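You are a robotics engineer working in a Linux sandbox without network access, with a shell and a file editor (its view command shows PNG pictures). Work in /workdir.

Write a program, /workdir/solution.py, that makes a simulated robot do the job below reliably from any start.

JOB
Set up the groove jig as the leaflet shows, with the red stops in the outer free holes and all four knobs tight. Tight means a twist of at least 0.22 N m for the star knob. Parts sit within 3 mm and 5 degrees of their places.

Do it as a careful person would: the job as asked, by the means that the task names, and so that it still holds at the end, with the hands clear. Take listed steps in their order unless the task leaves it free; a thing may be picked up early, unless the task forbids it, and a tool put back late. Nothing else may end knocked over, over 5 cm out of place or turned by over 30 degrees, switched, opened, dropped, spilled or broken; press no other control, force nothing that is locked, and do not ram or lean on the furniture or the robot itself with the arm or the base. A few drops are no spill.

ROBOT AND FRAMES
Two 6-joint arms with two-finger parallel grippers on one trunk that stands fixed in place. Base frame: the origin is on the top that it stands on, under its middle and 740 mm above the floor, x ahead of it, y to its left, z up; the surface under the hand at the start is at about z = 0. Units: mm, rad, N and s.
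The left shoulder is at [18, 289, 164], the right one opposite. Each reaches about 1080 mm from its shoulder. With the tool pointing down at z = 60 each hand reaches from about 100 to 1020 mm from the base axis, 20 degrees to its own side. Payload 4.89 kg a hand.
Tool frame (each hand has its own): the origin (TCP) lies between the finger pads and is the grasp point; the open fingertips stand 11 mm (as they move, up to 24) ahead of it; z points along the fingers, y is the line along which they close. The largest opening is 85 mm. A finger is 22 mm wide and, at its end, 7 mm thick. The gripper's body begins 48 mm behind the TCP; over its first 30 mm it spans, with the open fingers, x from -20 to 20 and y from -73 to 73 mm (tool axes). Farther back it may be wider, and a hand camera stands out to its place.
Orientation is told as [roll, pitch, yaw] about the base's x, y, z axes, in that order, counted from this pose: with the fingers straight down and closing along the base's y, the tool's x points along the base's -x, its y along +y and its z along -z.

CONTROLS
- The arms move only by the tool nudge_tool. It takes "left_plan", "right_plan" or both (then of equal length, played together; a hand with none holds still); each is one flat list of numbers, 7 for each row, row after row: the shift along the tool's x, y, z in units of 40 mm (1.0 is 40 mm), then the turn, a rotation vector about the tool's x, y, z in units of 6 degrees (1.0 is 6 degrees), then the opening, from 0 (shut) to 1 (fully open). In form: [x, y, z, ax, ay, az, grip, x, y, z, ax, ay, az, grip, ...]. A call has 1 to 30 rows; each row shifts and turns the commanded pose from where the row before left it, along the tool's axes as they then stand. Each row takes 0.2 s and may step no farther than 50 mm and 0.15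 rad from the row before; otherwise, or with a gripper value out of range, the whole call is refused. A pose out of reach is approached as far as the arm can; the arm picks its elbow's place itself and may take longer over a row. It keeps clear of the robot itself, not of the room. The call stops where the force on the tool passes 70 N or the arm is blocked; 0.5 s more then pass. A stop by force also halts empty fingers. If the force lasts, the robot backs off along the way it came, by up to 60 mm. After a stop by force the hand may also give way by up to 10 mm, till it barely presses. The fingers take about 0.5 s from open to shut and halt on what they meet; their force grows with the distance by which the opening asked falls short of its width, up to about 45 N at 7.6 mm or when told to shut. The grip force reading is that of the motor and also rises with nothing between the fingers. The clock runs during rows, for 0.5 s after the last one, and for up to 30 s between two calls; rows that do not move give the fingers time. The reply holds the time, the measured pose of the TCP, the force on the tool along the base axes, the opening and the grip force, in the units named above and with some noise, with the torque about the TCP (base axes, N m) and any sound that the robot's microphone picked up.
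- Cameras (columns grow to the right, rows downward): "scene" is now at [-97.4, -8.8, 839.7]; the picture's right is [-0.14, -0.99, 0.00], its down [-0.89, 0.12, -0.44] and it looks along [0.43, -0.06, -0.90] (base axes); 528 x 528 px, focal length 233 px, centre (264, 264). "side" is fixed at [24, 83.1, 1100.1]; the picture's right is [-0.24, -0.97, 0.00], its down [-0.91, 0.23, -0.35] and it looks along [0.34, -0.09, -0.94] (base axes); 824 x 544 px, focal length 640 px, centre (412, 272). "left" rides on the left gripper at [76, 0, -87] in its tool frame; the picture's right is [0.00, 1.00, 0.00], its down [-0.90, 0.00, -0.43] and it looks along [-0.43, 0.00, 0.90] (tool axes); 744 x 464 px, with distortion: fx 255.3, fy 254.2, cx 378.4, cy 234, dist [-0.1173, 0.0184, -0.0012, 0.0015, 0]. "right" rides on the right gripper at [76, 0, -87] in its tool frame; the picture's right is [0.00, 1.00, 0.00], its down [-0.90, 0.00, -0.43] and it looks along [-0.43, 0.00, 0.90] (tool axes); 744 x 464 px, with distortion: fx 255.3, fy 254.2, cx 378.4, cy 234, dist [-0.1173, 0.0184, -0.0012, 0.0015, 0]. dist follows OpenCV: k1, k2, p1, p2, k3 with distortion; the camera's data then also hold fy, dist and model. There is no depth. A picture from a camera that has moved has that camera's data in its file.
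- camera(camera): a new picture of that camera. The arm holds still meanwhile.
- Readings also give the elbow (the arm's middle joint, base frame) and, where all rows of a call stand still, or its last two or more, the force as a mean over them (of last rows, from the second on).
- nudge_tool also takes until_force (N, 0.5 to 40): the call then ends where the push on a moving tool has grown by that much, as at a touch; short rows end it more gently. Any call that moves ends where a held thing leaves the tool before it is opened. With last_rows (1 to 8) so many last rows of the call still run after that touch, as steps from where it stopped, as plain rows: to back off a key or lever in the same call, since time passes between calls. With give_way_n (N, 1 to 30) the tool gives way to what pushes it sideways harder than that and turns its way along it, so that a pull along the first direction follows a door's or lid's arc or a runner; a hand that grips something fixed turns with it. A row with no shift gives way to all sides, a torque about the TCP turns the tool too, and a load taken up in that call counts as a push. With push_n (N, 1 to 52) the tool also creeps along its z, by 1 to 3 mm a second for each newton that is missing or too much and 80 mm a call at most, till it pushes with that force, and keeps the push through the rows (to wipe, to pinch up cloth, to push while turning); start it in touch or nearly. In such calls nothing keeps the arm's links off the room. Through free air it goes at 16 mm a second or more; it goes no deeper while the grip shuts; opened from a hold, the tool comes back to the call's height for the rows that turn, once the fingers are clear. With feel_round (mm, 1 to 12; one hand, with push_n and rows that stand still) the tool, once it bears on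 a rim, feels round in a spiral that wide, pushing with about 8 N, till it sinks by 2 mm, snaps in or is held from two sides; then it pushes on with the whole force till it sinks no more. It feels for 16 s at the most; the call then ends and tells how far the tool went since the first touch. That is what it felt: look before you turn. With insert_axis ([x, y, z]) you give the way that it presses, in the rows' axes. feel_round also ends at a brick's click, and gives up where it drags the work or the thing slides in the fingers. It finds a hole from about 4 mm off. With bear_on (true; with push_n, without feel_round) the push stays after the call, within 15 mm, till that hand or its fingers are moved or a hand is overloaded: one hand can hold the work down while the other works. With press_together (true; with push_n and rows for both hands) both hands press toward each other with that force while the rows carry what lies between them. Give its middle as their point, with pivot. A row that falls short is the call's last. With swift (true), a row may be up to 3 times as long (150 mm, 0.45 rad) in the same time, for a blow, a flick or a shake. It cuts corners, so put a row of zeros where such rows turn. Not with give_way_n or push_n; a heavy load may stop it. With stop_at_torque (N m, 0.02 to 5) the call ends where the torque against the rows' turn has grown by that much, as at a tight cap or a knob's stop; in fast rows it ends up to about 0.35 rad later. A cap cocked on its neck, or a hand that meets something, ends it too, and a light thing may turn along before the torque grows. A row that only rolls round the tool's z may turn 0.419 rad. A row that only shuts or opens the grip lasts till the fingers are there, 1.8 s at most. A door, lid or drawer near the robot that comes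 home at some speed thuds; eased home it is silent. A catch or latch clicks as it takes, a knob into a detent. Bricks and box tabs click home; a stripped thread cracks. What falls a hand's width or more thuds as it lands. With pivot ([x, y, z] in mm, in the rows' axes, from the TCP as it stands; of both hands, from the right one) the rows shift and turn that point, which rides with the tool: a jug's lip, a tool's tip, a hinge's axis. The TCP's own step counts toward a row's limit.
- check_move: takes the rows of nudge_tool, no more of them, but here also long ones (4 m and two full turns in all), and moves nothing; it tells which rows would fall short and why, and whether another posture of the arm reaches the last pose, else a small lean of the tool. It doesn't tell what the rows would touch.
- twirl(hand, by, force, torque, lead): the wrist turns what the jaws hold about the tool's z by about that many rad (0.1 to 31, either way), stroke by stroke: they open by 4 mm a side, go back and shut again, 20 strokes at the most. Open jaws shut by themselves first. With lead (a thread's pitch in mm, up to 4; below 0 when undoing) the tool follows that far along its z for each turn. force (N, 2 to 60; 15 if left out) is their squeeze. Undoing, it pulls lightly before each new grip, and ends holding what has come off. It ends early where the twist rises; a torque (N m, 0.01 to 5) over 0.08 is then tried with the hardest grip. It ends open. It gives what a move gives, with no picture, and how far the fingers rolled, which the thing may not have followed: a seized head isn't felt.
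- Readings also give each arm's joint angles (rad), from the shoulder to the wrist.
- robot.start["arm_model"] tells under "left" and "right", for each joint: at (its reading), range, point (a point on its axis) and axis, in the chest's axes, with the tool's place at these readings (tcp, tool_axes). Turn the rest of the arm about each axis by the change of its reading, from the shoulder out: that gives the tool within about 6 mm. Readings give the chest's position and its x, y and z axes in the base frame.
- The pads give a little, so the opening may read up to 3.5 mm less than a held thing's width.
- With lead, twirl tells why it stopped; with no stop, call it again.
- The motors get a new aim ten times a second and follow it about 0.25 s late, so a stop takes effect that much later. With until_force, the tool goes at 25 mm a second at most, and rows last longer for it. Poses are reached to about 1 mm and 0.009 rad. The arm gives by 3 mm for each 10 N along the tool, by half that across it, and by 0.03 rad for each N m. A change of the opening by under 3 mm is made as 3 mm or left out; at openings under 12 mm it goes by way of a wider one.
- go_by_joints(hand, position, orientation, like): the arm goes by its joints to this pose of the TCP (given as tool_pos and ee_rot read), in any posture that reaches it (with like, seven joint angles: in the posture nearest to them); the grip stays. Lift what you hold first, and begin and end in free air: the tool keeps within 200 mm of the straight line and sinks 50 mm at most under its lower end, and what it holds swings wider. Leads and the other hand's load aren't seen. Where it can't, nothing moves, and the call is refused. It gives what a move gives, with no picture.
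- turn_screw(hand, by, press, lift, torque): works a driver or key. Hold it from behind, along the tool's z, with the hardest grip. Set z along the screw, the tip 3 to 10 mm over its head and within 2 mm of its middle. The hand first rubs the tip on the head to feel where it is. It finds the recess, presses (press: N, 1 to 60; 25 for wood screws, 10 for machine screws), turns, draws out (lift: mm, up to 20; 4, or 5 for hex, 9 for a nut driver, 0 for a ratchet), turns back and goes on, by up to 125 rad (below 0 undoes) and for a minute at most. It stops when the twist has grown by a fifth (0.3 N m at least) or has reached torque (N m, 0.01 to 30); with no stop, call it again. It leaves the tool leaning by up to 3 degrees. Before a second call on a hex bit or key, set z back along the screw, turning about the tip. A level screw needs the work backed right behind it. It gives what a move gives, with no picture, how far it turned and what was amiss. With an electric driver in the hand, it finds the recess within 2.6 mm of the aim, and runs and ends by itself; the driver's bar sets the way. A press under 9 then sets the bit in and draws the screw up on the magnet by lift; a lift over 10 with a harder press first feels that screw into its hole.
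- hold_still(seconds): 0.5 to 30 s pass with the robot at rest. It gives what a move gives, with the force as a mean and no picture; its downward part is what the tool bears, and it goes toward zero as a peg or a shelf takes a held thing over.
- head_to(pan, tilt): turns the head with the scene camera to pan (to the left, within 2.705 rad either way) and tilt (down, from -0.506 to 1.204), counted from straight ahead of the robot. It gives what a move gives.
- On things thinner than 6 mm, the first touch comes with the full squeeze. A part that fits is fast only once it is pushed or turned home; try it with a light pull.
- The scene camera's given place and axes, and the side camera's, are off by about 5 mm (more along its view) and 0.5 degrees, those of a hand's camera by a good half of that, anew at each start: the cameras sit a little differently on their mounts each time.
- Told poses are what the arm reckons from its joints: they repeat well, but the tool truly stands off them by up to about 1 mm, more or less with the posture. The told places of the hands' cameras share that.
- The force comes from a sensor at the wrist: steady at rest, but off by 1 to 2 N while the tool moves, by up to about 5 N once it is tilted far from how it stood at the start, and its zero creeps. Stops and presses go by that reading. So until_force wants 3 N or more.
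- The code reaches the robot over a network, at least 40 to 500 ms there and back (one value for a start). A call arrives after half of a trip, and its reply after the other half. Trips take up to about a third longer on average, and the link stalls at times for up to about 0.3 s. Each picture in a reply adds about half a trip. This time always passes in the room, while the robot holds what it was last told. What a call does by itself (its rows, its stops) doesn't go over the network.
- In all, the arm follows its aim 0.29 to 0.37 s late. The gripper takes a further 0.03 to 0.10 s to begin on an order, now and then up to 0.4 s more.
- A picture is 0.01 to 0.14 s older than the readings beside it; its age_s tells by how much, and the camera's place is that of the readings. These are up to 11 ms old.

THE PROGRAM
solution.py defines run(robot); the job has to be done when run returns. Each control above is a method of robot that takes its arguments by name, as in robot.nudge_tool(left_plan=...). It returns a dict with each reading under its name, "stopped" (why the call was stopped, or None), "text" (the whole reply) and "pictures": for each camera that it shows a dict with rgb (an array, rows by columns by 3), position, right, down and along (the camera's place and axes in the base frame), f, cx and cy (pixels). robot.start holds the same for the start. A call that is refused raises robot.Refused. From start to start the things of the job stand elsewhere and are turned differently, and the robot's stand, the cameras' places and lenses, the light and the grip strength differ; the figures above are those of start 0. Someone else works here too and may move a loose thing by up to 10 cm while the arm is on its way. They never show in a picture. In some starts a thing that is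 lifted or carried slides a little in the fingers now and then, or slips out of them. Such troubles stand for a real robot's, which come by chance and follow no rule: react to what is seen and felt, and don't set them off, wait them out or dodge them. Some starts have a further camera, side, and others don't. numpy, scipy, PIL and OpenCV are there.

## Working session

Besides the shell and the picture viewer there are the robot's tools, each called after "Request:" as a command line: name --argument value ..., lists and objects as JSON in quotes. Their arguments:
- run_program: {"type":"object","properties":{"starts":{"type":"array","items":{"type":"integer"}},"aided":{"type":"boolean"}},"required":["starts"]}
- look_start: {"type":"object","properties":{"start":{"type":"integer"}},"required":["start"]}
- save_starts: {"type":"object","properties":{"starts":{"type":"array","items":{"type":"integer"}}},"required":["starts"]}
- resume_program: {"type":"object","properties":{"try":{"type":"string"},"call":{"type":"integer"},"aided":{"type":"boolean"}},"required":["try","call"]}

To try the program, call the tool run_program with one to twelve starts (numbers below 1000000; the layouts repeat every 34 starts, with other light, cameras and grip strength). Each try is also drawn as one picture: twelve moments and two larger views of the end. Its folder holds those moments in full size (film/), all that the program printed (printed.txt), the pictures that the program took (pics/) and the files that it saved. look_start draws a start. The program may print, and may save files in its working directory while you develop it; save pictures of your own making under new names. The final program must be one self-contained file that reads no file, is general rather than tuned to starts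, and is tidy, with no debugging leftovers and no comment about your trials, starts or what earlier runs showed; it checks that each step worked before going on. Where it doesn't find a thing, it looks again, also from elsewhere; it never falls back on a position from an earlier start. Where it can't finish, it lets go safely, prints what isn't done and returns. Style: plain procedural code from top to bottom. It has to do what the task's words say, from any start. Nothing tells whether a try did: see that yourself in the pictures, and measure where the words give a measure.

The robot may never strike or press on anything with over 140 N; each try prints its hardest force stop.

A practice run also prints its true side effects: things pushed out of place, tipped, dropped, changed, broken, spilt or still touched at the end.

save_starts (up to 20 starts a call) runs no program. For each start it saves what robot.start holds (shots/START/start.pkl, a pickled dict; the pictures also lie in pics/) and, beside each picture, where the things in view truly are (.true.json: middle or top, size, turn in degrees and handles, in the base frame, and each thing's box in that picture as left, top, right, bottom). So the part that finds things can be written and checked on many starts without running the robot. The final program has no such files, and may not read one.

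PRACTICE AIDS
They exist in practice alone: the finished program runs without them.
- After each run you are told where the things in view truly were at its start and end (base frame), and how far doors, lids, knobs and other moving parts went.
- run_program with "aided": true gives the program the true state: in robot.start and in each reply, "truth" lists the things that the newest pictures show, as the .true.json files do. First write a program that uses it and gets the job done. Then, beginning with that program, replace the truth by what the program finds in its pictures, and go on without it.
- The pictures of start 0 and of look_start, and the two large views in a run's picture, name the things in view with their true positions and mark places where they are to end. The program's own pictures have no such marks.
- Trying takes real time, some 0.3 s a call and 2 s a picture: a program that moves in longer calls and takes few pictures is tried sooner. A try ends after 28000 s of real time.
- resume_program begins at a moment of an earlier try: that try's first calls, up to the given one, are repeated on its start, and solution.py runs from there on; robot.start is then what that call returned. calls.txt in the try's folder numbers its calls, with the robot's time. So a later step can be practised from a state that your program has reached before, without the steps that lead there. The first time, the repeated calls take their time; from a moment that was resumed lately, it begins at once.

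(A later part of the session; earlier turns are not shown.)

```bash
cd /workdir && cat src/e_fit.py src/f_find.py
```

```text
# ---------------------------------------------------------------- fitting shapes to pictures

def circle(radius, count, lobes=0.0):
    angle = np.arange(count) * 2 * np.pi / count
    return (radius + lobes * np.cos(6 * angle))[:, None] * np.c_[np.cos(angle), np.sin(angle)]


def rectangle(length, width):
    corners = np.array([(1, -1), (1, 1), (-1, 1), (-1, -1), (1, -1)]) * (length / 2, width / 2)
    return np.vstack([chain(a, b, int(max(np.linalg.norm(b - a) / 9, 6)) + 1)[:-1]
                      for a, b in zip(corners, corners[1:])])


def solid(outline, levels, centre=(0, 0)):
    """A closed mesh: the outline at each (scale, height), with a cap at both ends."""
    levels = [(0, levels[0][1]), *levels, (0, levels[-1][1])]
    return np.array([np.c_[outline * scale + centre, np.full(len(outline), float(z))] for scale, z in levels])


def make_shape(meshes, rings=()):
    """The edges and faces of the meshes. A ring (x, y, z, radius, up) is a round mark on a face."""
    edges, faces = [], []
    for mesh in meshes:
        beside = np.roll(mesh, -1, 1)
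        normal = unit(np.cross(beside[1:] - mesh[:-1], mesh[1:] - beside[:-1]))
        faces.append(np.stack([(mesh[1:] + mesh[:-1] + beside[1:] + beside[:-1]) / 4, normal], -2).reshape(-1, 2, 3))
        for start, end, one, two in ((mesh[1:-1], beside[1:-1], normal[:-1], normal[1:]),
                                     (mesh[1:-2], mesh[2:-1], normal[1:-1], np.roll(normal, 1, 1)[1:-1])):
            edges.append(np.stack([(start + end) / 2, unit(end - start), one, two], -2)[dot(one, two) < 0.9999])
    for x, y, z, radius, up in rings:
        out = np.c_[circle(1, 16), np.zeros(16)]
        edges.append(np.stack([(x, y, z) + radius * out, np.cross(UP, out), up * UP + 0 * out, up * UP + 0 * out], 1))
    edges, faces = np.concatenate(edges), np.concatenate(faces)
    return SimpleNamespace(meshes=meshes, points=edges[:, 0], tangents=edges[:, 1], normals=edges[:, 2:],
                           faces=faces[:, 0], face_normals=faces[:, 1])


def make_shapes():
    def block(length, width, height):
        return solid(rectangle(length, width), [(1, 0), (1, height / 2), (1, height)])

    def holes(kind):
        return [(x, 0, z, HOLE_RADIUS, up) for x in HOLES[kind] for z, up in ((0, -1), (SIZE[kind][2], 1))]

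    shapes = {kind: make_shape([block(*SIZE[kind])], holes(kind)) for kind in ("batten", "front", "rail")}
    shapes["plate"] = make_shape([block(*SIZE["plate"])], [(x, y, SIZE["plate"][2], HOLE_RADIUS, 1) for x, y in PIN_HOLES])
    shapes["leaflet"] = make_shape([block(*SIZE["leaflet"])])
    shapes["stop"] = make_shape([block(*SIZE["stop"])] + [
        solid(circle(3.5, 12), [(1, -PEG_LENGTH), (1, -5), (1, -0.5)], (x, 0)) for x in (-PEG_PITCH, PEG_PITCH)])
    shapes["pin"] = make_shape([solid(circle(1, 20), PIN_HEAD_PROFILE), solid(
        circle(PIN_SHAFT_WIDTH / 2, 12), [(0.75, 0), *((1, z) for z in np.linspace(1, PIN_SHAFT - 0.2, 10))])])
    shapes["knob"] = make_shape([solid(circle(15.0, 48, 2.5), [(1, KNOB_HUB), (1, 24)]),
                                 solid(circle(KNOB_HUB_RADIUS, 24), [(1, 0), (1, KNOB_HUB / 2), (1, KNOB_HUB)])])
    return shapes


def inside(mesh, points):
    centre, heights = mesh[0, 0, :2], mesh[1:-1, 0, 2]
    rims = mesh[1:-1, :, :2] - centre
    offsets = points[..., :2] - centre
    radius = np.interp(np.arctan2(offsets[..., 1], offsets[..., 0]), np.arctan2(rims[0, :, 1], rims[0, :, 0]),
                       np.linalg.norm(rims[0], axis=1), period=2 * np.pi)
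    scale = np.interp(points[..., 2], heights, np.linalg.norm(rims[:, 0], axis=1) / np.linalg.norm(rims[0, 0]), 0, 0)
    return np.linalg.norm(offsets, axis=-1) < radius * scale - 0.3


def unhidden(view, kind, pose, points, screens):
    """Which points of a part neither the part itself, the robot nor the screening boxes hide."""
    eye = camera_pose(view)[:3, 3]
    world = apply(pose, points)
    spots = project(view, world)
    seen = in_sight(view, spots) & (box_depth(eye, unit(world - eye), screens) > spots[:, 2] - 3)
    if kind in ("pin", "knob", "stop"):
        way = points[:, None] + np.arange(2, 40, 3)[:, None] * unit(apply(inverse(pose), eye) - points)[:, None]
        for mesh in state.shapes[kind].meshes:
            seen &= ~inside(mesh, way).any(1)
    return seen


def seen_edges(view, kind, pose, screens):
    """The part's edge points that the picture should show, and the edges' directions there."""
    shape = state.shapes[kind]
    facing = dot(shape.normals, unit(apply(inverse(pose), camera_pose(view)[:3, 3]) - shape.points)[:, None])
    most, least, bend = facing.max(1), facing.min(1), dot(shape.normals[:, 0], shape.normals[:, 1])
    outline = (least <= 0) & (most > 0.2 * (bend < 0.3) * (kind != "stop"))
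    crease = (least > 0.2) & ((bend < 0.3) | (bend > 0.9999)) & ((bend > 0.3) | (kind not in ("plate", "knob", "pin")))
    chosen = np.flatnonzero(outline | crease)
    chosen = chosen[unhidden(view, kind, pose, shape.points[chosen], screens)]
    return shape.points[chosen], shape.tangents[chosen]


def sample(image, spots):
    spots = spots.astype(np.float32)
    return cv2.remap(image, spots[..., 0], spots[..., 1], cv2.INTER_LINEAR, borderMode=cv2.BORDER_REPLICATE)


def find_edges(view, kind, pose, points, tangents, reach):
    """For each point the nearest clear edge with the part's hue beside it: its pixel, normal and strength."""
    spots = project(view, apply(pose, points))[:, :2]
    along = unit(project(view, apply(pose, points + 0.5 * tangents))[:, :2] - spots + 1e-9)
    across = along[:, ::-1] * (1, -1)
    steps = np.arange(-reach - 2, reach + 2.1, 0.5)
    profile = np.mean([sample(view.smooth, (spots + side * along)[:, None] + steps[:, None] * across[:, None])
                       for side in (-1, 0, 1)], 0)
    change = profile[:, 4:] - profile[:, :-4]
    slope = np.linalg.norm(change, axis=2)
    contrast = np.linalg.norm(change / (profile[:, 4:] + profile[:, :-4] + 30), axis=2) * 2
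    steps = steps[2:-2]
    hue = np.max([sample(likeness(view, kind), spots[:, None] + (steps[1:-1, None] + side) * across[:, None])[..., 1]
                  for side in (-2, 2)], 0)
    steel = points[:, 2:] < PIN_SHAFT * (kind == "pin") - 0.05
    peak = ((slope[:, 1:-1] >= slope[:, 2:]) & (slope[:, 1:-1] > slope[:, :-2])) * np.minimum(0.2 + 2 * hue + steel, 1)
    merit = peak * np.sqrt(np.minimum(contrast[:, 1:-1], 0.6)) * np.exp(-0.7 * (steps[1:-1] / reach) ** 2)
    rows, best = np.arange(len(points)), merit.argmax(1) + 1
    before, at, after = (slope[rows, best + k] for k in (-1, 0, 1))
    offset = steps[best] + np.clip(0.25 * (after - before) / np.maximum(2 * at - before - after, 1e-6), -0.5, 0.5)
    strength = np.clip((contrast[rows, best] - 0.06) / 0.14, 0, 1) * peak[rows, best - 1]
    return spots + offset[:, None] * across, across, strength


def nudged(pose, change):
    return pose @ shift(*change[:3]) @ turn(*change[3:6])


def fit_edges(views, kind, place, spread, reaches, screens=()):
    """Find the values for which place(values, view), the part's pose, lays its edges on the pictures'.

    spread tells how far each value is likely to be from zero. Returns the values, the share of
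    the expected edge points that were found, and their number.
    """
    spread = np.array(spread, float)
    values, share, count = np.zeros(len(spread)), 0.0, 0
    for reach in reaches:
        matches = []
        for view in views:
            pose = place(values, view)
            points, tangents = seen_edges(view, kind, pose, screens)
            if len(points) > 3:
                matches.append((view, points, *find_edges(view, kind, pose, points, tangents, reach)))
        if not matches:
            return values, 0.0, 0
        strength = np.concatenate([match[4] for match in matches])

        def misses(trial):
            return np.concatenate([dot(project(view, apply(place(trial, view), points))[:, :2] - found, across)
                                   for view, points, found, across, _ in matches])

        miss = misses(values)
        slopes = np.array([misses(values + 0.01 * step) - miss for step in np.diag(spread)]).T / 0.01
        step = np.zeros(len(spread))
        for tolerance in np.geomspace(reach, max(reach / 6, 0.5), 6):
            weighted = slopes.T * (strength / (1 + ((miss + slopes @ step) / tolerance) ** 2) ** 2 / 4)
            step = -np.linalg.solve(weighted @ slopes + np.eye(len(spread)), weighted @ miss + values / spread)
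        values = values + step * spread
        found = strength * (np.abs(miss + slopes @ step) < 1.0)
        share, count = found.mean(), int(found.sum())
    return values, share, count


# ---------------------------------------------------------------- finding things

def ramp(value, low, high):
    return np.clip((value - low) / (high - low), 0, 1)


def likeness(view, kind):
    """Per pixel: how much it looks like the kind, how much its hue alone does, and its tone."""
    if kind not in view.likeness:
        view.likeness = {kind: np.dstack(rate_colour(view.log - view.bench, kind)).astype(np.float32)}
    return view.likeness[kind]


def rate_colour(colour, kind):
    light, red, blue = colour[..., 1], colour[..., 0] - colour[..., 1], colour[..., 2] - colour[..., 1]
    if kind in ("front", "leaflet", "knob"):
        red, blue = cv2.blur(red, (3, 3)), cv2.blur(blue, (3, 3))
        hue = ramp(np.abs(red - blue), 0.42, 0.3) * ramp(np.abs(red + 0.8 * blue), 0.16, 0.09)
        tone = -light if kind == "knob" else light
        return hue * ramp(tone - 0.2 * (kind == "knob"), -0.1, 0.2), hue, tone
    if kind == "plate":
        hue = ramp(red + 0.8 * blue, 0.04, 0.1) * ramp(red, 0.65, 0.5) * ramp(light, 0.1, -0.2)
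    elif kind == "batten":
        hue = ramp(red - blue, 0.24, 0.36) * ramp(blue, -0.7, -0.55) * ramp(red + blue, 0.13, 0.05)
    elif kind == "rail":
        hue = ramp(blue - red, 0.3, 0.7)
    elif kind == "stop":
        hue = ramp(red + 0.5 * blue, 0.35, 0.55)
    else:
        hue = ramp(-blue - red, 0.2, 0.45)
    return hue, hue, 0 * hue


def probes(kind):
    """Points round the part at its top and bottom: a little inside it, and a little outside."""
    length, width, height = SIZE[kind]
    if kind in ("pin", "knob"):
        rims = [circle(radius, 12) for radius in ((4, 13) if kind == "pin" else (9, 21))]
    else:
        share = np.array([(x, y) for x in np.linspace(-1, 1, 8) for y in (-1, 1)]
                         + [(x, y) for x in (-1, 1) for y in np.linspace(-1, 1, 4)])
        outward = np.where(np.arange(24)[:, None] < 16, (0, 1), (1, 0)) * np.sign(share)
        inner = share * (length / 2 - 4, width / 2 - 4)
        rims = [inner, inner + 9 * outward]
    low = PIN_SHAFT if kind == "pin" else 0
    inset = min(3, height / 2)
    levels = ((low + inset, height - inset), (low - 3, height + 3))
    return np.array([[np.c_[rim, np.full(len(rim), z)] for z in pair] for rim, pair in zip(rims, levels)])


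def screened(view, screens):
    """The view with these boxes blocking it as well."""
    camera = camera_pose(view)
    depth = box_depth(camera[:3, 3], view.rays @ camera[:3, :3].T, screens).reshape(view.depth.shape)
    return SimpleNamespace(**{**vars(view), "depth": np.minimum(view.depth, depth + 3)})


def colour_match(views, images, kind, poses):
    """For each pose: the evidence that the part is there, and how well what is seen of it agrees."""
    points = probes(kind)
    world = apply(poses, points.reshape(-1, 3))
    agreed, total = 0.0, 0.0
    for view, image in zip(views, images):
        spots = project(view, world)
        seen = in_sight(view, spots).reshape(len(poses), 4, -1).all(1)
        values = sample(image, spots).reshape(len(poses), *points.shape[:3], 3)
        inner, outer = values[:, 0].mean(1), values[:, 1]
        contrast = np.interp(inner[:, None, :, 2] - outer[..., 2], (0.08, 0.28, 1.0), (0, 0.85, 1.1))
        differs = np.maximum(1 - outer[..., 1], contrast).max(1)
        weight = np.minimum(330 / spots[:, 0, 2], 1.3) ** 2
        agreed = agreed + weight * (seen * inner[..., 0] * differs).mean(1)
        total = total + weight * seen.mean(1)
    return agreed - 0.4 * total, agreed / (total + 0.1)


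def changes(values):
    """Poses from rows of three shifts and a rotation vector."""
    poses = np.tile(np.eye(4), (len(values), 1, 1))
    poses[:, :3, :3], poses[:, :3, 3] = Rotation.from_rotvec(values[:, 3:]).as_matrix(), values[:, :3]
    return poses


def improve(views, images, kind, poses, vary, rounds=6, keep=60):
    """Keep the poses that match best and try ever smaller changes to them. Returns them, the best first."""
    scores = colour_match(views, images, kind, poses)[0]
    for scale in np.geomspace(1.2, 0.15, rounds):
        best = np.argsort(-scores)[:keep]
        trials = vary(np.repeat(poses[best], 8, 0), scale)
        poses = np.concatenate([poses[best], trials])
        scores = np.r_[scores[best], colour_match(views, images, kind, trials)[0]]
    return poses[np.argsort(-scores)[:keep]]


def moved_about(kind, poses, values):
    """The poses shifted and turned about the part's middle, by values in the base's axes."""
    centres = middle(kind, poses)
    steps = changes(values)
    steps[:, :3, 3] += centres - (steps[:, :3, :3] @ centres[..., None])[..., 0]
    return steps @ poses


def varied(kind, propped=False):
    """A way to vary poses on the bench at random; for a part propped on something also in height and tilt."""
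    length = max(SIZE[kind])

    def vary(poses, scale):
        values = state.random.normal(size=(len(poses), 6)) * (5, 5, 5 * propped, 0, 0, 20 / length) * scale
        along = poses[:, :3, 2 if kind == "pin" else 0]
        slide, roll, pitch = state.random.normal(size=(3, len(poses), 1)) * scale
        values[:, :2] += along[:, :2] * slide * length / 15
        values[:, 3:] += propped * (along * roll * 0.15 + np.cross(UP, along) * pitch * 10 / length)
        return moved_about(kind, poses, values)
    return vary


def resting_poses(kind):
    """The ways in which the part can lie on a level top at z = 0, the usual one first."""
    length, width, height = SIZE[kind]
    if kind == "pin":
        return [np.eye(4), shift(z=width / 2) @ turn(y=np.pi / 2), shift(z=height) @ turn(x=np.pi)]
    poses = [np.eye(4), shift(z=width / 2) @ turn(x=np.pi / 2), shift(z=height) @ turn(x=np.pi)]
    if kind == "stop":
        return poses + [shift(z=PEG_LENGTH)]
    if kind == "knob":
        return poses + [shift(z=KNOB_HUB_RADIUS * np.sin(KNOB_KEEL)) @ turn(x=KNOB_KEEL)]
    return poses[:2] if kind == "batten" else poses[:1]


def support_height(points):
    """Height of the bench, the plate, the holder or a fitted part under each point."""
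    height = np.zeros(points.shape[:-1])
    for pose, half in support_boxes():
        over = (np.abs(apply(inverse(pose), points))[..., :2] < half[:2]).all(-1)
        height = np.where(over, np.maximum(height, pose[2, 3] + half[2]), height)
    return height


def on_bench(points):
    local = apply(inverse(state.plate), points)
    return ((local[..., :2] > (BENCH_FRONT, SIDE_WALL)) & (local[..., :2] < (BACK_WALL, BENCH_LEFT))).all(-1)


def seed_poses(views, images, kind, near, reach, count=2400):
    """Random resting poses that put the part on pixels which look like it."""
    poses = []
    for view, image in zip(views, images):
        camera = camera_pose(view)
        rays = view.rays @ camera[:3, :3].T
        rays = rays / np.maximum(-rays[:, 2:], 0.1)
        points = camera[:3, 3] + rays * (camera[2, 3] - 20)
        like = image[2::4, 2::4, 0]
        chance = (np.maximum(like - cv2.blur(like, (15, 15)), 0) ** 2).ravel() * (
            (view.depth.ravel() > np.linalg.norm(points - camera[:3, 3], axis=1) - 60) & (rays[:, 2] < -0.99)
            & (np.linalg.norm(points[:, :2] - near[:2], axis=1) < reach) & on_bench(points))
        if chance.sum() < 0.1:
            continue
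        picks = state.random.choice(len(rays), count // len(views), p=chance / chance.sum())
        rests = np.array(resting_poses(kind))
        rests = rests[state.random.integers(-len(rests), len(rests), len(picks)).clip(0)]
        values = np.zeros((len(picks), 6))
        values[:, 5] = state.random.uniform(-np.pi, np.pi, len(picks))
        rests = changes(values) @ rests
        spot = np.zeros((len(picks), 1, 3)) + (0, 0, PIN_HEAD if kind == "pin" else SIZE[kind][2] / 2)
        spot[:, 0, 0] = state.random.uniform(-0.35, 0.35, len(picks)) * SIZE[kind][0] * (kind in HOLES)
        spot = apply(rests, spot)[:, 0]
        floor = support_height(camera[:3, 3] + rays[picks] * (camera[2, 3] - spot[:, 2:] - state.random.uniform(
            0, 45, (len(picks), 1))))
        rests[:, :3, 3] += camera[:3, 3] + rays[picks] * (camera[2, 3] - spot[:, 2] - floor)[:, None] - spot
        poses.append(rests)
    return np.concatenate(poses) if poses else None


def fit_pose(views, kind, pose, spread, reaches=(6, 4, 2.5, 2.5), screens=()):
    """Fit the part's edges, moving it in the base's axes. Returns the pose, share and count."""
    def place(values, _=None):
        return moved_about(kind, pose[None], values[None])[0]

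    values, share, count = fit_edges(views, kind, place, np.maximum(spread, 1e-6), reaches, screens)
    return place(values), share, count


def look_alikes(kind, pose):
    """Poses that its colour alone can't tell from this one."""
    def about(centre, turns):
        return [pose @ shift(z=centre) @ spin @ shift(z=-centre) for spin in turns]

    if kind in HOLES:
        level = np.pi / 2 * np.round(np.arctan2(*pose[2, 1:3]) / (np.pi / 2)) - np.arctan2(*pose[2, 1:3])
        rolls = (0,) if abs(level) < 0.01 else (level, 0, 0.25, -0.25)
        return about(SIZE[kind][2] / 2, [turn(x=roll + k * np.pi / 2) for roll in rolls
                                         for k in range(4 if kind == "stop" else 1)])
    if kind == "knob":
        centre = middle(kind, pose)
        poses = [turn(z=yaw) @ rest for rest in resting_poses(kind)
                 for yaw in (np.arange(4) * np.pi / 12 if abs(rest[2, 2]) > 0.9 else np.arange(14) * np.pi / 7)]
        return [shift(*(centre - middle(kind, guess))[:2], max(centre[2] - 14, support_height(centre))) @ guess
                for guess in poses]
    if abs(pose[2, 2]) > 0.9:
        return about(PIN_HEAD, [np.eye(4), turn(x=np.pi)])
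    head, heading = apply(pose, (0, 0, PIN_HEAD)), np.arctan2(pose[1, 2], pose[0, 2])
    return [pose] + [flat_pose(*head, heading + end + aside) @ turn(y=np.pi / 2 + rise) @ shift(z=-PIN_HEAD)
                     for end, aside, rise in product((0, np.pi), (-0.25, 0, 0.25), (-0.3, 0, 0.3, 0.6))]


def screens_for(thing=None):
    """The boxes that may hide a part, or would be mistaken for it."""
    return room_boxes() + [part_box("plate", state.plate), part_box("holder", holder_pose())] + [
        thing_box(known.kind, known.pose) for known in state.loose + state.fitted if known is not thing]


def rested(kind, pose):
    """The pose laid flat on what is under it, where it nearly lies so; else None."""
    centre = middle(kind, pose)
    for rest in resting_poses(kind):
        for spin in ([0] if kind in HOLES else np.arange(24) * np.pi / 12):
            for flip in (0, np.pi):
                guess = rest @ turn(z=spin + flip)
                between = pose[:3, :3] @ guess[:3, :3].T
                flat = turn(z=yaw_of(between)) @ guess
                flat = shift(*(centre - middle(kind, flat))[:2], support_height(centre)) @ flat
                if between[2, 2] > np.cos(0.06 if kind in HOLES else 0.14) and distance(flat, pose) < 4.5:
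                    return flat
    return None


def peg_match(views, pose):
    """How well the pictures agree with where a stop's pegs would show as steel before its red body (0 at best)."""
    half = SIZE["stop"][2] / 2
    spots = apply(pose, [(x + along, y, z + half) for x in (-PEG_PITCH, PEG_PITCH) for along in (-1.5, 1.5)
                         for reach in (half + 2, half + 6) for y, z in circle(reach, 4)])
    body = [box(pose, (-75, -7, 2), (75, 7, 14))]
    votes = []
    for view in views:
        eye, pixels = camera_pose(view)[:3, 3], project(view, spots)
        rays = unit(spots - eye)
        pegs = [box_depth(eye, rays, [box(pose, (x - r, -r, -PEG_LENGTH), (x + r, r, 0)) for x in (-PEG_PITCH, PEG_PITCH)])
                for r in (2.5, 4)]
        depth = box_depth(eye, rays, body)
        telling = in_sight(view, pixels) & np.isfinite(depth) & ((pegs[0] < depth) == (pegs[1] < depth))
        red = sample(likeness(view, "stop"), pixels[None])[0, :, 0]
        votes += list(np.where(pegs[0] < depth, 1 - red, red)[telling] - 1)
    return sum(votes) / 8


def shaft_match(views, pose, screens):
    """How much the pictures show the grey stripes of steel where a pin's shaft would be (-0.5 to 0.5)."""
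    votes = []
    for view in views:
        eye = apply(inverse(pose), camera_pose(view)[:3, 3])
        facing = unit(eye * (1, 1, 0))
        points = chain(3 * UP, 21 * UP, 4) + facing * PIN_SHAFT_WIDTH / 2
        across = points[:, None] + np.linspace(-5, 5, 9)[:, None] * np.cross(facing, UP)
        colour = sample(view.log, project(view, apply(pose, across))) - view.bench
        steel = ramp(np.ptp(colour[:, 3:6].mean(1), axis=1), 0.3, 0.15) * ramp(np.ptp(colour[..., 1], axis=1), 0.08, 0.25)
        votes += list(steel[unhidden(view, "pin", pose, points, screens)] - 0.5)
    return sum(votes) / max(len(votes), 4)


def settle(views, kind, pose, screens):
    """Fit a part that lies about there. Returns its pose, its edge share and count."""
    def merit(fit):
        pose, share, count = fit
        if kind == "stop":
            return share + count / 600 + 0.3 * peg_match(views, pose)
        return share + (0.25 * shaft_match(views, pose, screens) if kind == "pin" else 0)

    length = max(SIZE[kind])
    tip = 0.03 if kind != "knob" and rested(kind, pose) is not None else 0.08
    free = (4, 4, 4, tip, tip, 12 / length) if kind in HOLES else (4, 4, len(views), tip, tip, 0.2)
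    best = max((fit_pose(views, kind, guess, free, screens=screens) for guess in look_alikes(kind, pose)), key=merit)
    if best[1] < 0.65:
        guesses = moved_about(kind, np.tile(best[0], (8, 1, 1)), state.random.normal(size=(8, 6)) * free * (
            0.3, 0.3, 0.3, 1, 1, 0.5))
        best = max([best] + [fit_pose(views, kind, guess, free, screens=screens) for guess in guesses], key=merit)
    loose = fit_pose(views, kind, best[0], free, (4, 2.5, 2.5), screens)
    flat = rested(kind, loose[0])
    if flat is None:
        return loose
    flat = fit_pose(views, kind, flat, (2, 2, 0.3, 0, 0, 5 / length), (3, 2.5), screens)
    return flat if flat[1] > loose[1] - 0.12 else loose


def detect(views, kind, near=np.zeros(3), reach=2000.0, thing=None):
    """The best find of a part of this kind, leaving out those that are known (but for thing)."""
    screens = screens_for(thing)
    twins = [thing_box(kind, known.pose, 5) for known in state.loose + state.fitted
             if known.kind == kind and known is not thing]
    blocked = [screened(view, screens + twins) for view in views]
    images = [likeness(view, kind) for view in views]
    best = None
    for attempt in range(4):
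        poses = seed_poses(blocked, images, kind, near, reach)
        if poses is None:
            break
        propped = attempt % 2 and kind != "knob"
        poses = improve(blocked, images, kind, poses, varied(kind, propped), 20 if propped else 6)
        evidence, agreement = colour_match(blocked, images, kind, poses[:1])
        if evidence[0] < 0.1 or agreement[0] < 0.55:
            continue
        pose, share, count = settle(views, kind, poses[0], screens)
        agreement = colour_match(blocked, images, kind, pose[None])[1][0]
        if count >= 20 and agreement > 0.55 and share > (LEAST_SHARE[kind] if best is None else best.share):
            best = Thing(kind, pose, share)
            if share > 0.78:
                break
    return best


def missing(kind):
    known = state.loose + state.fitted + [held for held in state.held.values() if held]
    return NEEDED[kind] - sum(thing.kind == kind for thing in known)


def note(thing):
    """Add a find to the loose parts, in place of any that would have to be inside it. Returns the find."""
    if thing:
        state.loose = [known for known in state.loose if known.kind != thing.kind
                       or clearance(known, [part_box(thing.kind, thing.pose)]) > -7] + [thing]
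    return thing


def refresh(views):
    """Forget the loose parts that are no longer where they were, and add those newly seen."""
    for thing in list(state.loose):
        blocked = [screened(view, screens_for(thing)) for view in views]
        images = [likeness(view, thing.kind) for view in views]
        evidence, agreement = colour_match(blocked, images, thing.kind, thing.pose[None])
        if evidence[0] < -0.05 and agreement[0] < 0.25:
            state.loose.remove(thing)
    for kind in NEEDED:
        for _ in range(missing(kind)):
            if not note(detect(views, kind)):
                break
```

```bash
cd /workdir && cat src/g_survey.py src/h_grasp.py
```

```text
# ---------------------------------------------------------------- getting to know the bench

def search_round(views, kind, pose, spread, screens=()):
    """Find a big thing that stands somewhere round that pose. Returns its pose and edge share."""
    views = [screened(view, screens) for view in views]
    images = [likeness(view, kind) for view in views]
    values = state.random.uniform(-1, 1, (2000, 6)) * (spread[0], spread[1], 0, 0, 0, spread[2])
    poses = moved_about(kind, np.tile(pose, (len(values), 1, 1)), values)
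    best = improve(views, images, kind, poses, varied(kind))[0]
    pose, share, count = fit_pose(views, kind, best, (5, 5, 3, 0.005, 0.005, 0.02), (8, 6, 4, 2.5), screens)
    level = inverse(flat_pose(0, 0, 0, yaw_of(best))) @ best
    level[:3, 3] = 0, 0, best[2, 3]
    return flat_pose(*pose[:2, 3], 0, yaw_of(pose)) @ level, share * (count > 30)


def locate_jig(views):
    """Find the base plate, and the leaflet behind it."""
    plate, share = search_round(views, "plate", shift(370, 0), (160, 260, 0.3))
    if share < 0.5:
        return False
    (x0, z0), (x1, z1) = LEAFLET_PROFILE[:2]
    panel = shift((x0 + x1) / 2, 0, z1 / 2) @ turn(z=-np.pi / 2) @ turn(x=np.arctan2(z1 - z0, x1 - x0))
    leaflet, share = search_round(views, "leaflet", plate @ shift(*LEAFLET_AT) @ panel, (70, 90, 0.2))
    if share < 0.3:
        return False
    state.plate, state.leaflet = plate, leaflet @ inverse(panel)
    return True


def calibrate(hand, views):
    """Work out how the hand's camera truly sits, and where this arm finds the plate."""
    def place(values, view):
        return camera_pose(view) @ inverse(nudged(np.eye(4), values)) @ inverse(camera_pose(view)) @ (
            state.plate @ flat_pose(values[6], values[7], 0, values[8]))

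    start, best = state.mount[hand], (0.0, None, None)
    for attempt in range(12):
        state.mount[hand] = nudged(start, state.random.normal(size=6) * (2, 2, 4, 0, 0, 0) * (attempt > 0))
        values, share, _ = fit_edges(views, "plate", place, (3, 3, 5, 0.01, 0.01, 0.01, 5, 5, 0.01),
                                     (12, 10, 6, 4, 2.5, 2.5), leaflet_boxes())
        if share > best[0]:
            best = share, nudged(state.mount[hand], values), state.plate @ flat_pose(values[6], values[7], 0, values[8])
        if share > 0.85:
            break
    if best[0] < 0.6:
        state.mount[hand] = start
        return False
    _, state.mount[hand], state.plate = best
    return True


def find_jig():
    """Look for the plate and the leaflet, from one place after another."""
    for hand in HANDS:
        move_straight(hand, shift(z=max(0, 345 - state.aim[hand][2, 3])) @ state.aim[hand])
    for hand, x, y, height in (("left", 370, 20, 470), ("right", 370, -20, 470), ("left", 330, 120, 520),
                               ("right", 330, -120, 520)):
        if go_over(hand, (x, y, 0), height) and locate_jig([view := take_view(hand)]):
            return view
    raise Failure("the base plate and the leaflet were not found")


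def calibration_views(hand):
    """Pictures of the plate with the hand turned and leaned in several ways."""
    views = []
    for x, z, roll, lean in ((-20, 120, -1.6, 0), (-60, 170, 0, 0.4), (0, 120, 0, -0.35), (-20, 120, 1.6, 0),
                             (-30, 150, 2.6, 0)):
        place = apply(state.plate, (x, 0, z))
        forward = wrist_axes(hand, place, -UP)[0]
        if travel(hand, tool_pose(place, roll + np.arctan2(forward[1], forward[0]) if roll else 0, lean)):
            views.append(take_view(hand))
    return views


def survey_spots(hand):
    x, y = state.plate[:2, 3]
    if hand == "left":
        return [(x + 90, y + 400), (220, y + 380)]
    return [(200, -130), (230, -400), (x + 80, y - 460), (x + 220, y - 380)]


def survey():
    """Find the jig, calibrate both hand cameras on it and look the bench over."""
    views = [find_jig()]
    for hand in HANDS:
        if not any(calibrate(hand, calibration_views(hand)) for _ in range(2)):
            raise Failure(f"the {hand} camera could not be calibrated on the base plate")
        views += [take_view(hand) for spot in survey_spots(hand) if go_over(hand, (*spot, 0), 330)]
    plate = state.plate
    locate_jig(views)
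    state.plate = plate
    refresh(views)


# ---------------------------------------------------------------- choosing a grasp

def make_grasps(kind):
    """Ways to hold a part: tool poses in its frame, the width between the pads, and a cost."""
    length, width, height = SIZE[kind]
    leans, depths = np.radians(np.arange(-60, 61, 10)), (12, 9, 7, 5, 3, 1, -1, -3)
    if kind in HOLES:
        sides = range(4) if kind in ("batten", "stop") else (0,)
        offsets = (0, 14, -14, 27, -27, 45, -45, 62, -62)
        frames = [(shift(offset, 0, height / 2) @ turn(x=side * np.pi / 2) @ turn(z=flip), (width, height)[side % 2],
                   abs(offset * np.cos(flip) + 27 * (kind == "front")) / 60)
                  for side, flip, offset in product(sides, (0, np.pi), offsets)
                  if not (kind == "stop" and side % 2 and abs(offset) > 30)]
    elif kind == "pin":
        leans = np.radians(np.arange(-150, 151, 10))
        frames = [(shift(z=z) @ turn(z=k * np.pi / 8), across, cost) for k in range(16)
                  for z, across, cost in ((PIN_HEAD, width, 0), (33, width, 1), (9, PIN_SHAFT_WIDTH, 1))]
    else:
        leans = np.radians(np.arange(-180, 180, 10))
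        frames = [(shift(z=18) @ turn(z=k * np.pi / 12), length if k % 4 else width, 0.8 * (k % 4 > 0))
                  for k in range(24)]
    holds = np.array([tool_pose((0, 0, 0), 0, lean) @ shift(z=depth) for lean, depth in product(leans, depths)])
    shallow = np.tile((12 - np.array(depths)) / 20, len(leans))
    grasps = SimpleNamespace(
        poses=np.concatenate([frame @ holds @ shift(z=-fingertip(across)) for frame, across, _ in frames]),
        widths=np.repeat([across for _, across, _ in frames], len(holds)),
        costs=np.concatenate([cost + shallow for _, _, cost in frames]))
    if kind == "pin":
        grasps.costs += pin_costs(grasps.poses, grasps.widths)
    return grasps


def pin_costs(tools, widths):
    """The pads must reach past a pin's axis and bear on one part of it, and the camera should see its shaft."""
    along = tools[:, :3, 2]
    tips = tools[:, :3, 3] + along * fingertip(widths)[:, None]
    slant = np.hypot(along[:, 0], along[:, 1])
    past = dot(tips[:, :2], along[:, :2]) / np.maximum(slant, 1e-6) + 11 * np.abs(along[:, 2])
    unsafe = (past < 3.5) | ((widths == PIN_SHAFT_WIDTH) & (along[:, 2] < -0.4))
    hidden = unit(apply(tools, CAMERA_AT[None])[:, 0] - (0, 0, PIN_HEAD))[:, 2] > 0.92
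    return np.where(unsafe, np.inf, np.maximum(6 - past, 0) / 5 + 1.5 * hidden * slant)


def tilt(poses):
    return np.arccos(np.clip(-poses[..., 2, 2], -1, 1))


def finger_clearance(kind, pose, tools, widths):
    """How far the fingertips' corners stay above the underside of the part's body."""
    centre, half = thing_box(kind, pose)
    lowest = centre[2, 3] - np.abs(centre[2, :3]) @ half if kind != "pin" or pose[2, 2] < 0.7 else pose[2, 3] + PIN_SHAFT
    if kind in HOLES:
        along = dot(tools[:, :3, 3] - centre[:3, 3], centre[:3, 0])
        lowest = lowest + abs(centre[2, 0]) * half[0] + along * centre[2, 0]
    tips = tools[:, 2, 3] + tools[:, 2, 2] * fingertip(widths)
    return tips - 11 * np.abs(tools[:, 2, 0]) - (widths / 2 + 12) * np.abs(tools[:, 2, 1]) - lowest


def lean_costs(kind, pose, grasps, widths):
    """What it costs to have the part at that pose in these grasps: the tool should point well down."""
    tools = pose @ grasps
    usable = (finger_clearance(kind, pose, tools, widths) > 1.4) & (tilt(tools) < 1.1)
    return np.where(usable, 2 * tilt(tools) ** 2, np.inf)


def hand_room(tools, width, gap, boxes, part=()):
    """The room that the hand has on its way down to these poses, with its fingers open by gap a side."""
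    spheres = gripper_spheres(width + 2 * gap)
    return np.min([tool_room(shift(z=3.5) @ tools, gripper_spheres(width), boxes)] + [
        tool_room(shift(z=height) @ tools, spheres, [*boxes, *part]) for height in (3.5, 16, 30)], 0)


def tightness(room):
    return np.where(room < 1.2, np.inf, np.maximum(4.5 - room, 0) / 3)


def reach_costs(hand, tools, rise, least_slack=0.0):
    """What it costs the arm to go down to these poses from that far above, and its slack there."""
    gap, slack = np.min([arm_room(hand, shift(z=height) @ tools, rest_poses(other(hand))) for height in (0, rise)], 0)
    return tightness(gap - 4) + np.where(slack < least_slack, np.inf, np.maximum(12 - slack, 0) / 20), slack


def placing_costs(hand, kind, tools, width, skip=None):
    room = hand_room(tools, width, RELEASE_GAP, room_boxes() + bench_boxes(skip))
    costs = tightness(room) + 0.06 * wrist_roll(hand, tools) ** 2
    if (usable := np.isfinite(costs)).any():
        costs[usable] += reach_costs(hand, tools[usable], HOVER[kind] + 10)[0]
    return costs


def hand_costs(hand, tools):
    """What speaks against these poses for this hand: its wrist's roll, the other hand's side, and failures there."""
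    costs = 0.04 * wrist_roll(hand, tools) ** 2 + np.maximum(SIDE[hand] * tools[:, 1, 3], 0) / 300
    for failed_hand, failed, penalty in state.failed:
        if failed_hand == hand:
            costs += penalty * np.exp(-((tools - failed)[:, :3] ** 2 @ (3, 3, 3, 1 / 900)).sum(1))
    return costs


def allowed(hand, tool, slack):
    """Whether the arm gets to the pose; near its own base the controller is asked."""
    if slack > 18 or abs(tool[1, 3] - state.shoulder[hand][1]) > 400 or can_reach(hand, tool):
        return True
    state.failed.append((hand, tool, 0.15))
    return False


def plan_pick(hand, thing, goals=None, extra=0.0):
    """The best grasp with which the hand can pick the thing up and set it down at one of the goals."""
    kind, grasps = thing.kind, state.grasps[thing.kind]
    tools = thing.pose @ grasps.poses
    costs = grasps.costs + extra + lean_costs(kind, thing.pose, grasps.poses, grasps.widths) + hand_costs(hand, tools)
    if goals is not None:
        leaning = np.array([lean_costs(kind, goal, grasps.poses, grasps.widths) for goal in goals])
        costs += leaning.min(0)
    order = np.flatnonzero(np.isfinite(costs))
    if len(order):
        gap, slack = arm_room(hand, tools[order])
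        order = order[(gap > 5) & (slack > -15)]
    order = order[np.argsort(costs[order])]
    boxes, part = room_boxes() + bench_boxes(thing), [part_box(kind, thing.pose)] * (kind in HOLES)
    best, checks = None, 0
    while len(order) and checks < 30 and (best is None or costs[order[0]] < best.cost - 0.1):
        width = grasps.widths[order[0]]
        batch = order[grasps.widths[order] == width][:50]
        order = order[~np.isin(order, batch)]
        options = [tightness(hand_room(tools[batch], width, gap, boxes, part)) + cost for gap, cost in PICK_GAPS]
        reaching, slack = reach_costs(hand, tools[batch], PICK_RISE, -15)
        total = costs[batch] + np.min(options, 0) + reaching
        if goals is not None and (usable := np.isfinite(total)).any():
            placed = (goals[:, None] @ grasps.poses[batch[usable]]).reshape(-1, 4, 4)
            placing, lean = placing_costs(hand, kind, placed, width, thing), leaning[:, batch[usable]]
            total[usable] += (placing.reshape(lean.shape) + lean).min(0) - lean.min(0)
        for index in np.argsort(total):
            if total[index] >= (best.cost if best else np.inf) or checks >= 30:
                break
            if allowed(hand, tools[batch[index]], slack[index]):
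                best = SimpleNamespace(hand=hand, thing=thing, grasp=grasps.poses[batch[index]], width=width,
                                       gap=PICK_GAPS[np.argmin(options, 0)[index]][0], cost=total[index])
            else:
                checks += 1
    return best


def alike(kind, pose):
    """The pose, and those in which the part does just as well."""
    count = 2 if kind in HOLES else 12
    return np.array([pose @ turn(z=2 * np.pi * k / count) for k in range(count)])


def best_pick(thing, goals=None, extra=0.0, hands=HANDS):
    picks = [pick for hand in hands if (pick := plan_pick(hand, thing, goals, extra))]
    return min(picks, key=lambda pick: pick.cost, default=None)


def fitting_costs(kind):
    """What rules a grasp out for fitting the part: a knob is held from straight above, by its flats."""
    grasps = state.grasps[kind]
    return np.where((kind == "knob") & ((tilt(grasps.poses) > 0.05) | (grasps.widths > SIZE[kind][1])), np.inf, 0)


def jig_zone():
    """The space that the jig takes up as it grows."""
    return box(state.plate, (-100, -180, 0), (100, 180, 120))


def leaflet_zone():
    """The space under the leaflet and behind it."""
    return box(state.leaflet, (-110, -230, -50), (300, 230, 100))


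def base_boxes():
    return [box(shift(*shoulder), (-60, -60, -200), (60, 60, 0)) for shoulder in state.shoulder.values()]


def on_jig(thing):
    return clearance(thing, [jig_zone()]) < 0


def free_rests(thing):
    """Poses in which the part could lie on the bench with room all round it, the handiest first."""
    kind, count = thing.kind, 1500
    rests = np.array(resting_poses(kind)[1::-1] if kind == "pin" else resting_poses(kind))
    choice = state.random.integers(len(rests), size=count)
    values = state.random.uniform((170, -600, 0, 0, 0, -np.pi), (650, 600, 0, 0, 0, np.pi), (count, 6))
    poses = changes(values) @ rests[choice]
    centres = middle(kind, poses)
    taken = room_boxes() + bench_boxes(thing)[1:] + [jig_zone(), leaflet_zone()]
    room = tool_room(poses, part_spheres(kind) + (0, 0, 0, 15), taken)
    reach = np.min([np.linalg.norm((centres - state.shoulder[hand])[:, :2], axis=1) for hand in HANDS], 0)
    costs = np.linalg.norm(centres - middle(kind, thing.pose), axis=1) + 8 * (30 - room) + 150 * choice
    usable = (room > 0) & (reach > 280) & on_bench(centres - (60, 0, 0)) & on_bench(centres + (0, 60, 0))
    return poses[usable][np.argsort(costs[usable])]


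def plan_relay(thing, goals=None):
    """A pick and a free place on the bench to set the part down, from which it can be taken to a goal.

    A knob that lies on its head may also be set on its side, as the first half of turning it over.
    """
    hands = [hand for hand in HANDS if plan_pick(hand, thing)]
    pose, kind = thing.pose, thing.kind
    for rest in free_rests(thing)[:40 * bool(hands)]:
        thing.pose = rest
        halfway = kind == "knob" and pose[2, 2] < -0.7 and abs(rest[2, 2]) < 0.1
        onward = goals is None or (halfway or best_pick(thing, goals, fitting_costs(kind)))
        thing.pose = pose
        if onward and (pick := best_pick(thing, alike(kind, rest), hands=hands)):
            return pick, rest
    return None


def meeting_poses(giver, given, taken):
    """Poses in mid-air for a part that one hand holds by the given grasp and the other one takes."""
    count, taker = 4000, other(giver)
    poses = np.tile(np.eye(4), (count, 1, 1))
    poses[:, :3, :3] = Rotation.from_quat(state.random.normal(size=(count, 4))).as_matrix()
    poses[:, :3, 3] = state.random.uniform((260, -200, 190), (440, 200, 380), (count, 3))
    costs = np.zeros(count)
    for hand, grasp in ((giver, given), (taker, taken), (taker, taken @ shift(z=-PICK_RISE))):
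        tools = poses @ grasp
        clear = at_ease(hand, tools) & (tool_room(tools, gripper_spheres(40), room_boxes() + bench_boxes()) > 25)
        costs += np.where(clear, tilt(tools) ** 2 + 0.1 * wrist_roll(hand, tools) ** 2, np.inf)
    return [poses[index] for index in np.argsort(costs)[:12] if np.isfinite(costs[index])
            and arms_gaps(taker, poses[index][None] @ taken, poses[index][None] @ given).min() > -25]


def plan_handover(thing, goals):
    """A pick for one hand, the grasp with which the other takes the part to a goal, and where they meet."""
    kind, grasps = thing.kind, state.grasps[thing.kind]
    guards = apply(grasps.poses, TOOL_GUARD[:, :3])
    lengthwise = guards[:, 3, 0] / 55
    costs = grasps.costs + fitting_costs(kind) + lean_costs(kind, goals[0], grasps.poses, grasps.widths)
    plans = []
    for giver, end in product(HANDS, (-1, 1)):
        order = np.argsort(costs - end * lengthwise)[:60]
        placed = (goals[:, None] @ grasps.poses[order]).reshape(-1, 4, 4)
        placing = placing_costs(other(giver), kind, placed, grasps.widths[order[0]], thing).reshape(len(goals), -1).min(0)
        take = order[np.argmin((costs - end * lengthwise)[order] + placing)]
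        gaps = (point_gaps(guards, guards[take]) - TOOL_GUARD[:, 3] - TOOL_GUARD[:, 3:]).min((1, 2))
        pick = plan_pick(giver, thing, extra=np.maximum(15 - gaps, 0) / 10)
        if pick and np.isfinite(placing.min()):
            plans.append((pick, SimpleNamespace(hand=other(giver), grasp=grasps.poses[take], width=grasps.widths[take])))
    for pick, take in sorted(plans, key=lambda plan: plan[0].cost):
        if meetings := meeting_poses(pick.hand, pick.grasp, take.grasp):
            return pick, take, meetings
    return None


def lies_under(thing):
    """Whether another loose part would be lifted along with this one."""
    spheres = part_spheres(thing.kind)
    rising = apply(thing.pose, spheres[:, :3]) + np.array([6, 18, 36])[:, None, None] * UP
    boxes = [part_box(known.kind, known.pose) for known in state.loose if known is not thing]
    return box_gap(boxes, rising, spheres[:, 3]).min() < -3


def drag_ways(thing):
    """Shifts over the bench that nothing blocks and after which the part can be grasped, the shortest first."""
    pose, spheres = thing.pose, part_spheres(thing.kind)
    level = (apply(pose, spheres[:, :3])[:, 2] - spheres[:, 3]).min() + 7
    beside = [(frame, half) for frame, half in room_boxes() + bench_boxes(thing) + base_boxes()
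              if frame[2, 3] + np.abs(frame[2, :3]) @ half > level]
    for length in DRAG_LENGTHS:
        ways = np.array([shift(*way) for way in circle(length, 48)])
        rooms = np.array([tool_room(np.array([pose, *straight(pose, way @ pose, 8)]), spheres, beside) for way in ways])
        ends = middle(thing.kind, ways @ pose)
        merit = rooms[:, -1] + np.minimum(box_gap(base_boxes(), ends[:, None], 0), 220) / 3
        usable = (rooms.min(1) > np.minimum(rooms[:, 0], 0) - 2) & on_bench(ends - (60, 0, 0))
        for way in ways[usable][np.argsort(-merit[usable])[:7:2]]:
            thing.pose = way @ pose
            pick = best_pick(thing)
            thing.pose = pose
            if pick and pick.cost < 2 + length / 50:
                yield way


def plan_drag(thing):
    """For a part that can't be grasped where it lies: a hand, its pose on the part's top, and a shift."""
    centre, half = thing_box(thing.kind, thing.pose)
    top = centre[:3, 3] + UP * half[np.abs(centre[2, :3]).argmax()]
    tools = np.array([tool_pose(top, k * np.pi / 6, lean) @ shift(10 * np.sign(lean), 0, -fingertip(0))
                      for lean in np.linspace(-1.2, 1.2, 13) for k in range(12)])
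    boxes = room_boxes() + bench_boxes(thing)
    for way in drag_ways(thing):
        poses = np.concatenate([tools, shift(*way[:3, 3] / 2) @ tools, way @ tools])
        cramped = tightness(tool_room(poses, gripper_spheres(0), boxes)) + tilt(poses) ** 2
        options = []
        for hand in HANDS:
            reaching, slack = reach_costs(hand, poses, PICK_RISE, -15)
            costs = (cramped + reaching).reshape(3, -1).mean(0) + hand_costs(hand, tools)
            options += [(cost, hand, tool, least) for cost, tool, least in zip(costs, tools, slack) if cost < np.inf]
        for _, hand, tool, slack in sorted(options, key=lambda option: option[0])[:10]:
            if allowed(hand, tool, slack):
                return SimpleNamespace(hand=hand, thing=thing, tool=tool, way=way)
    return None
```

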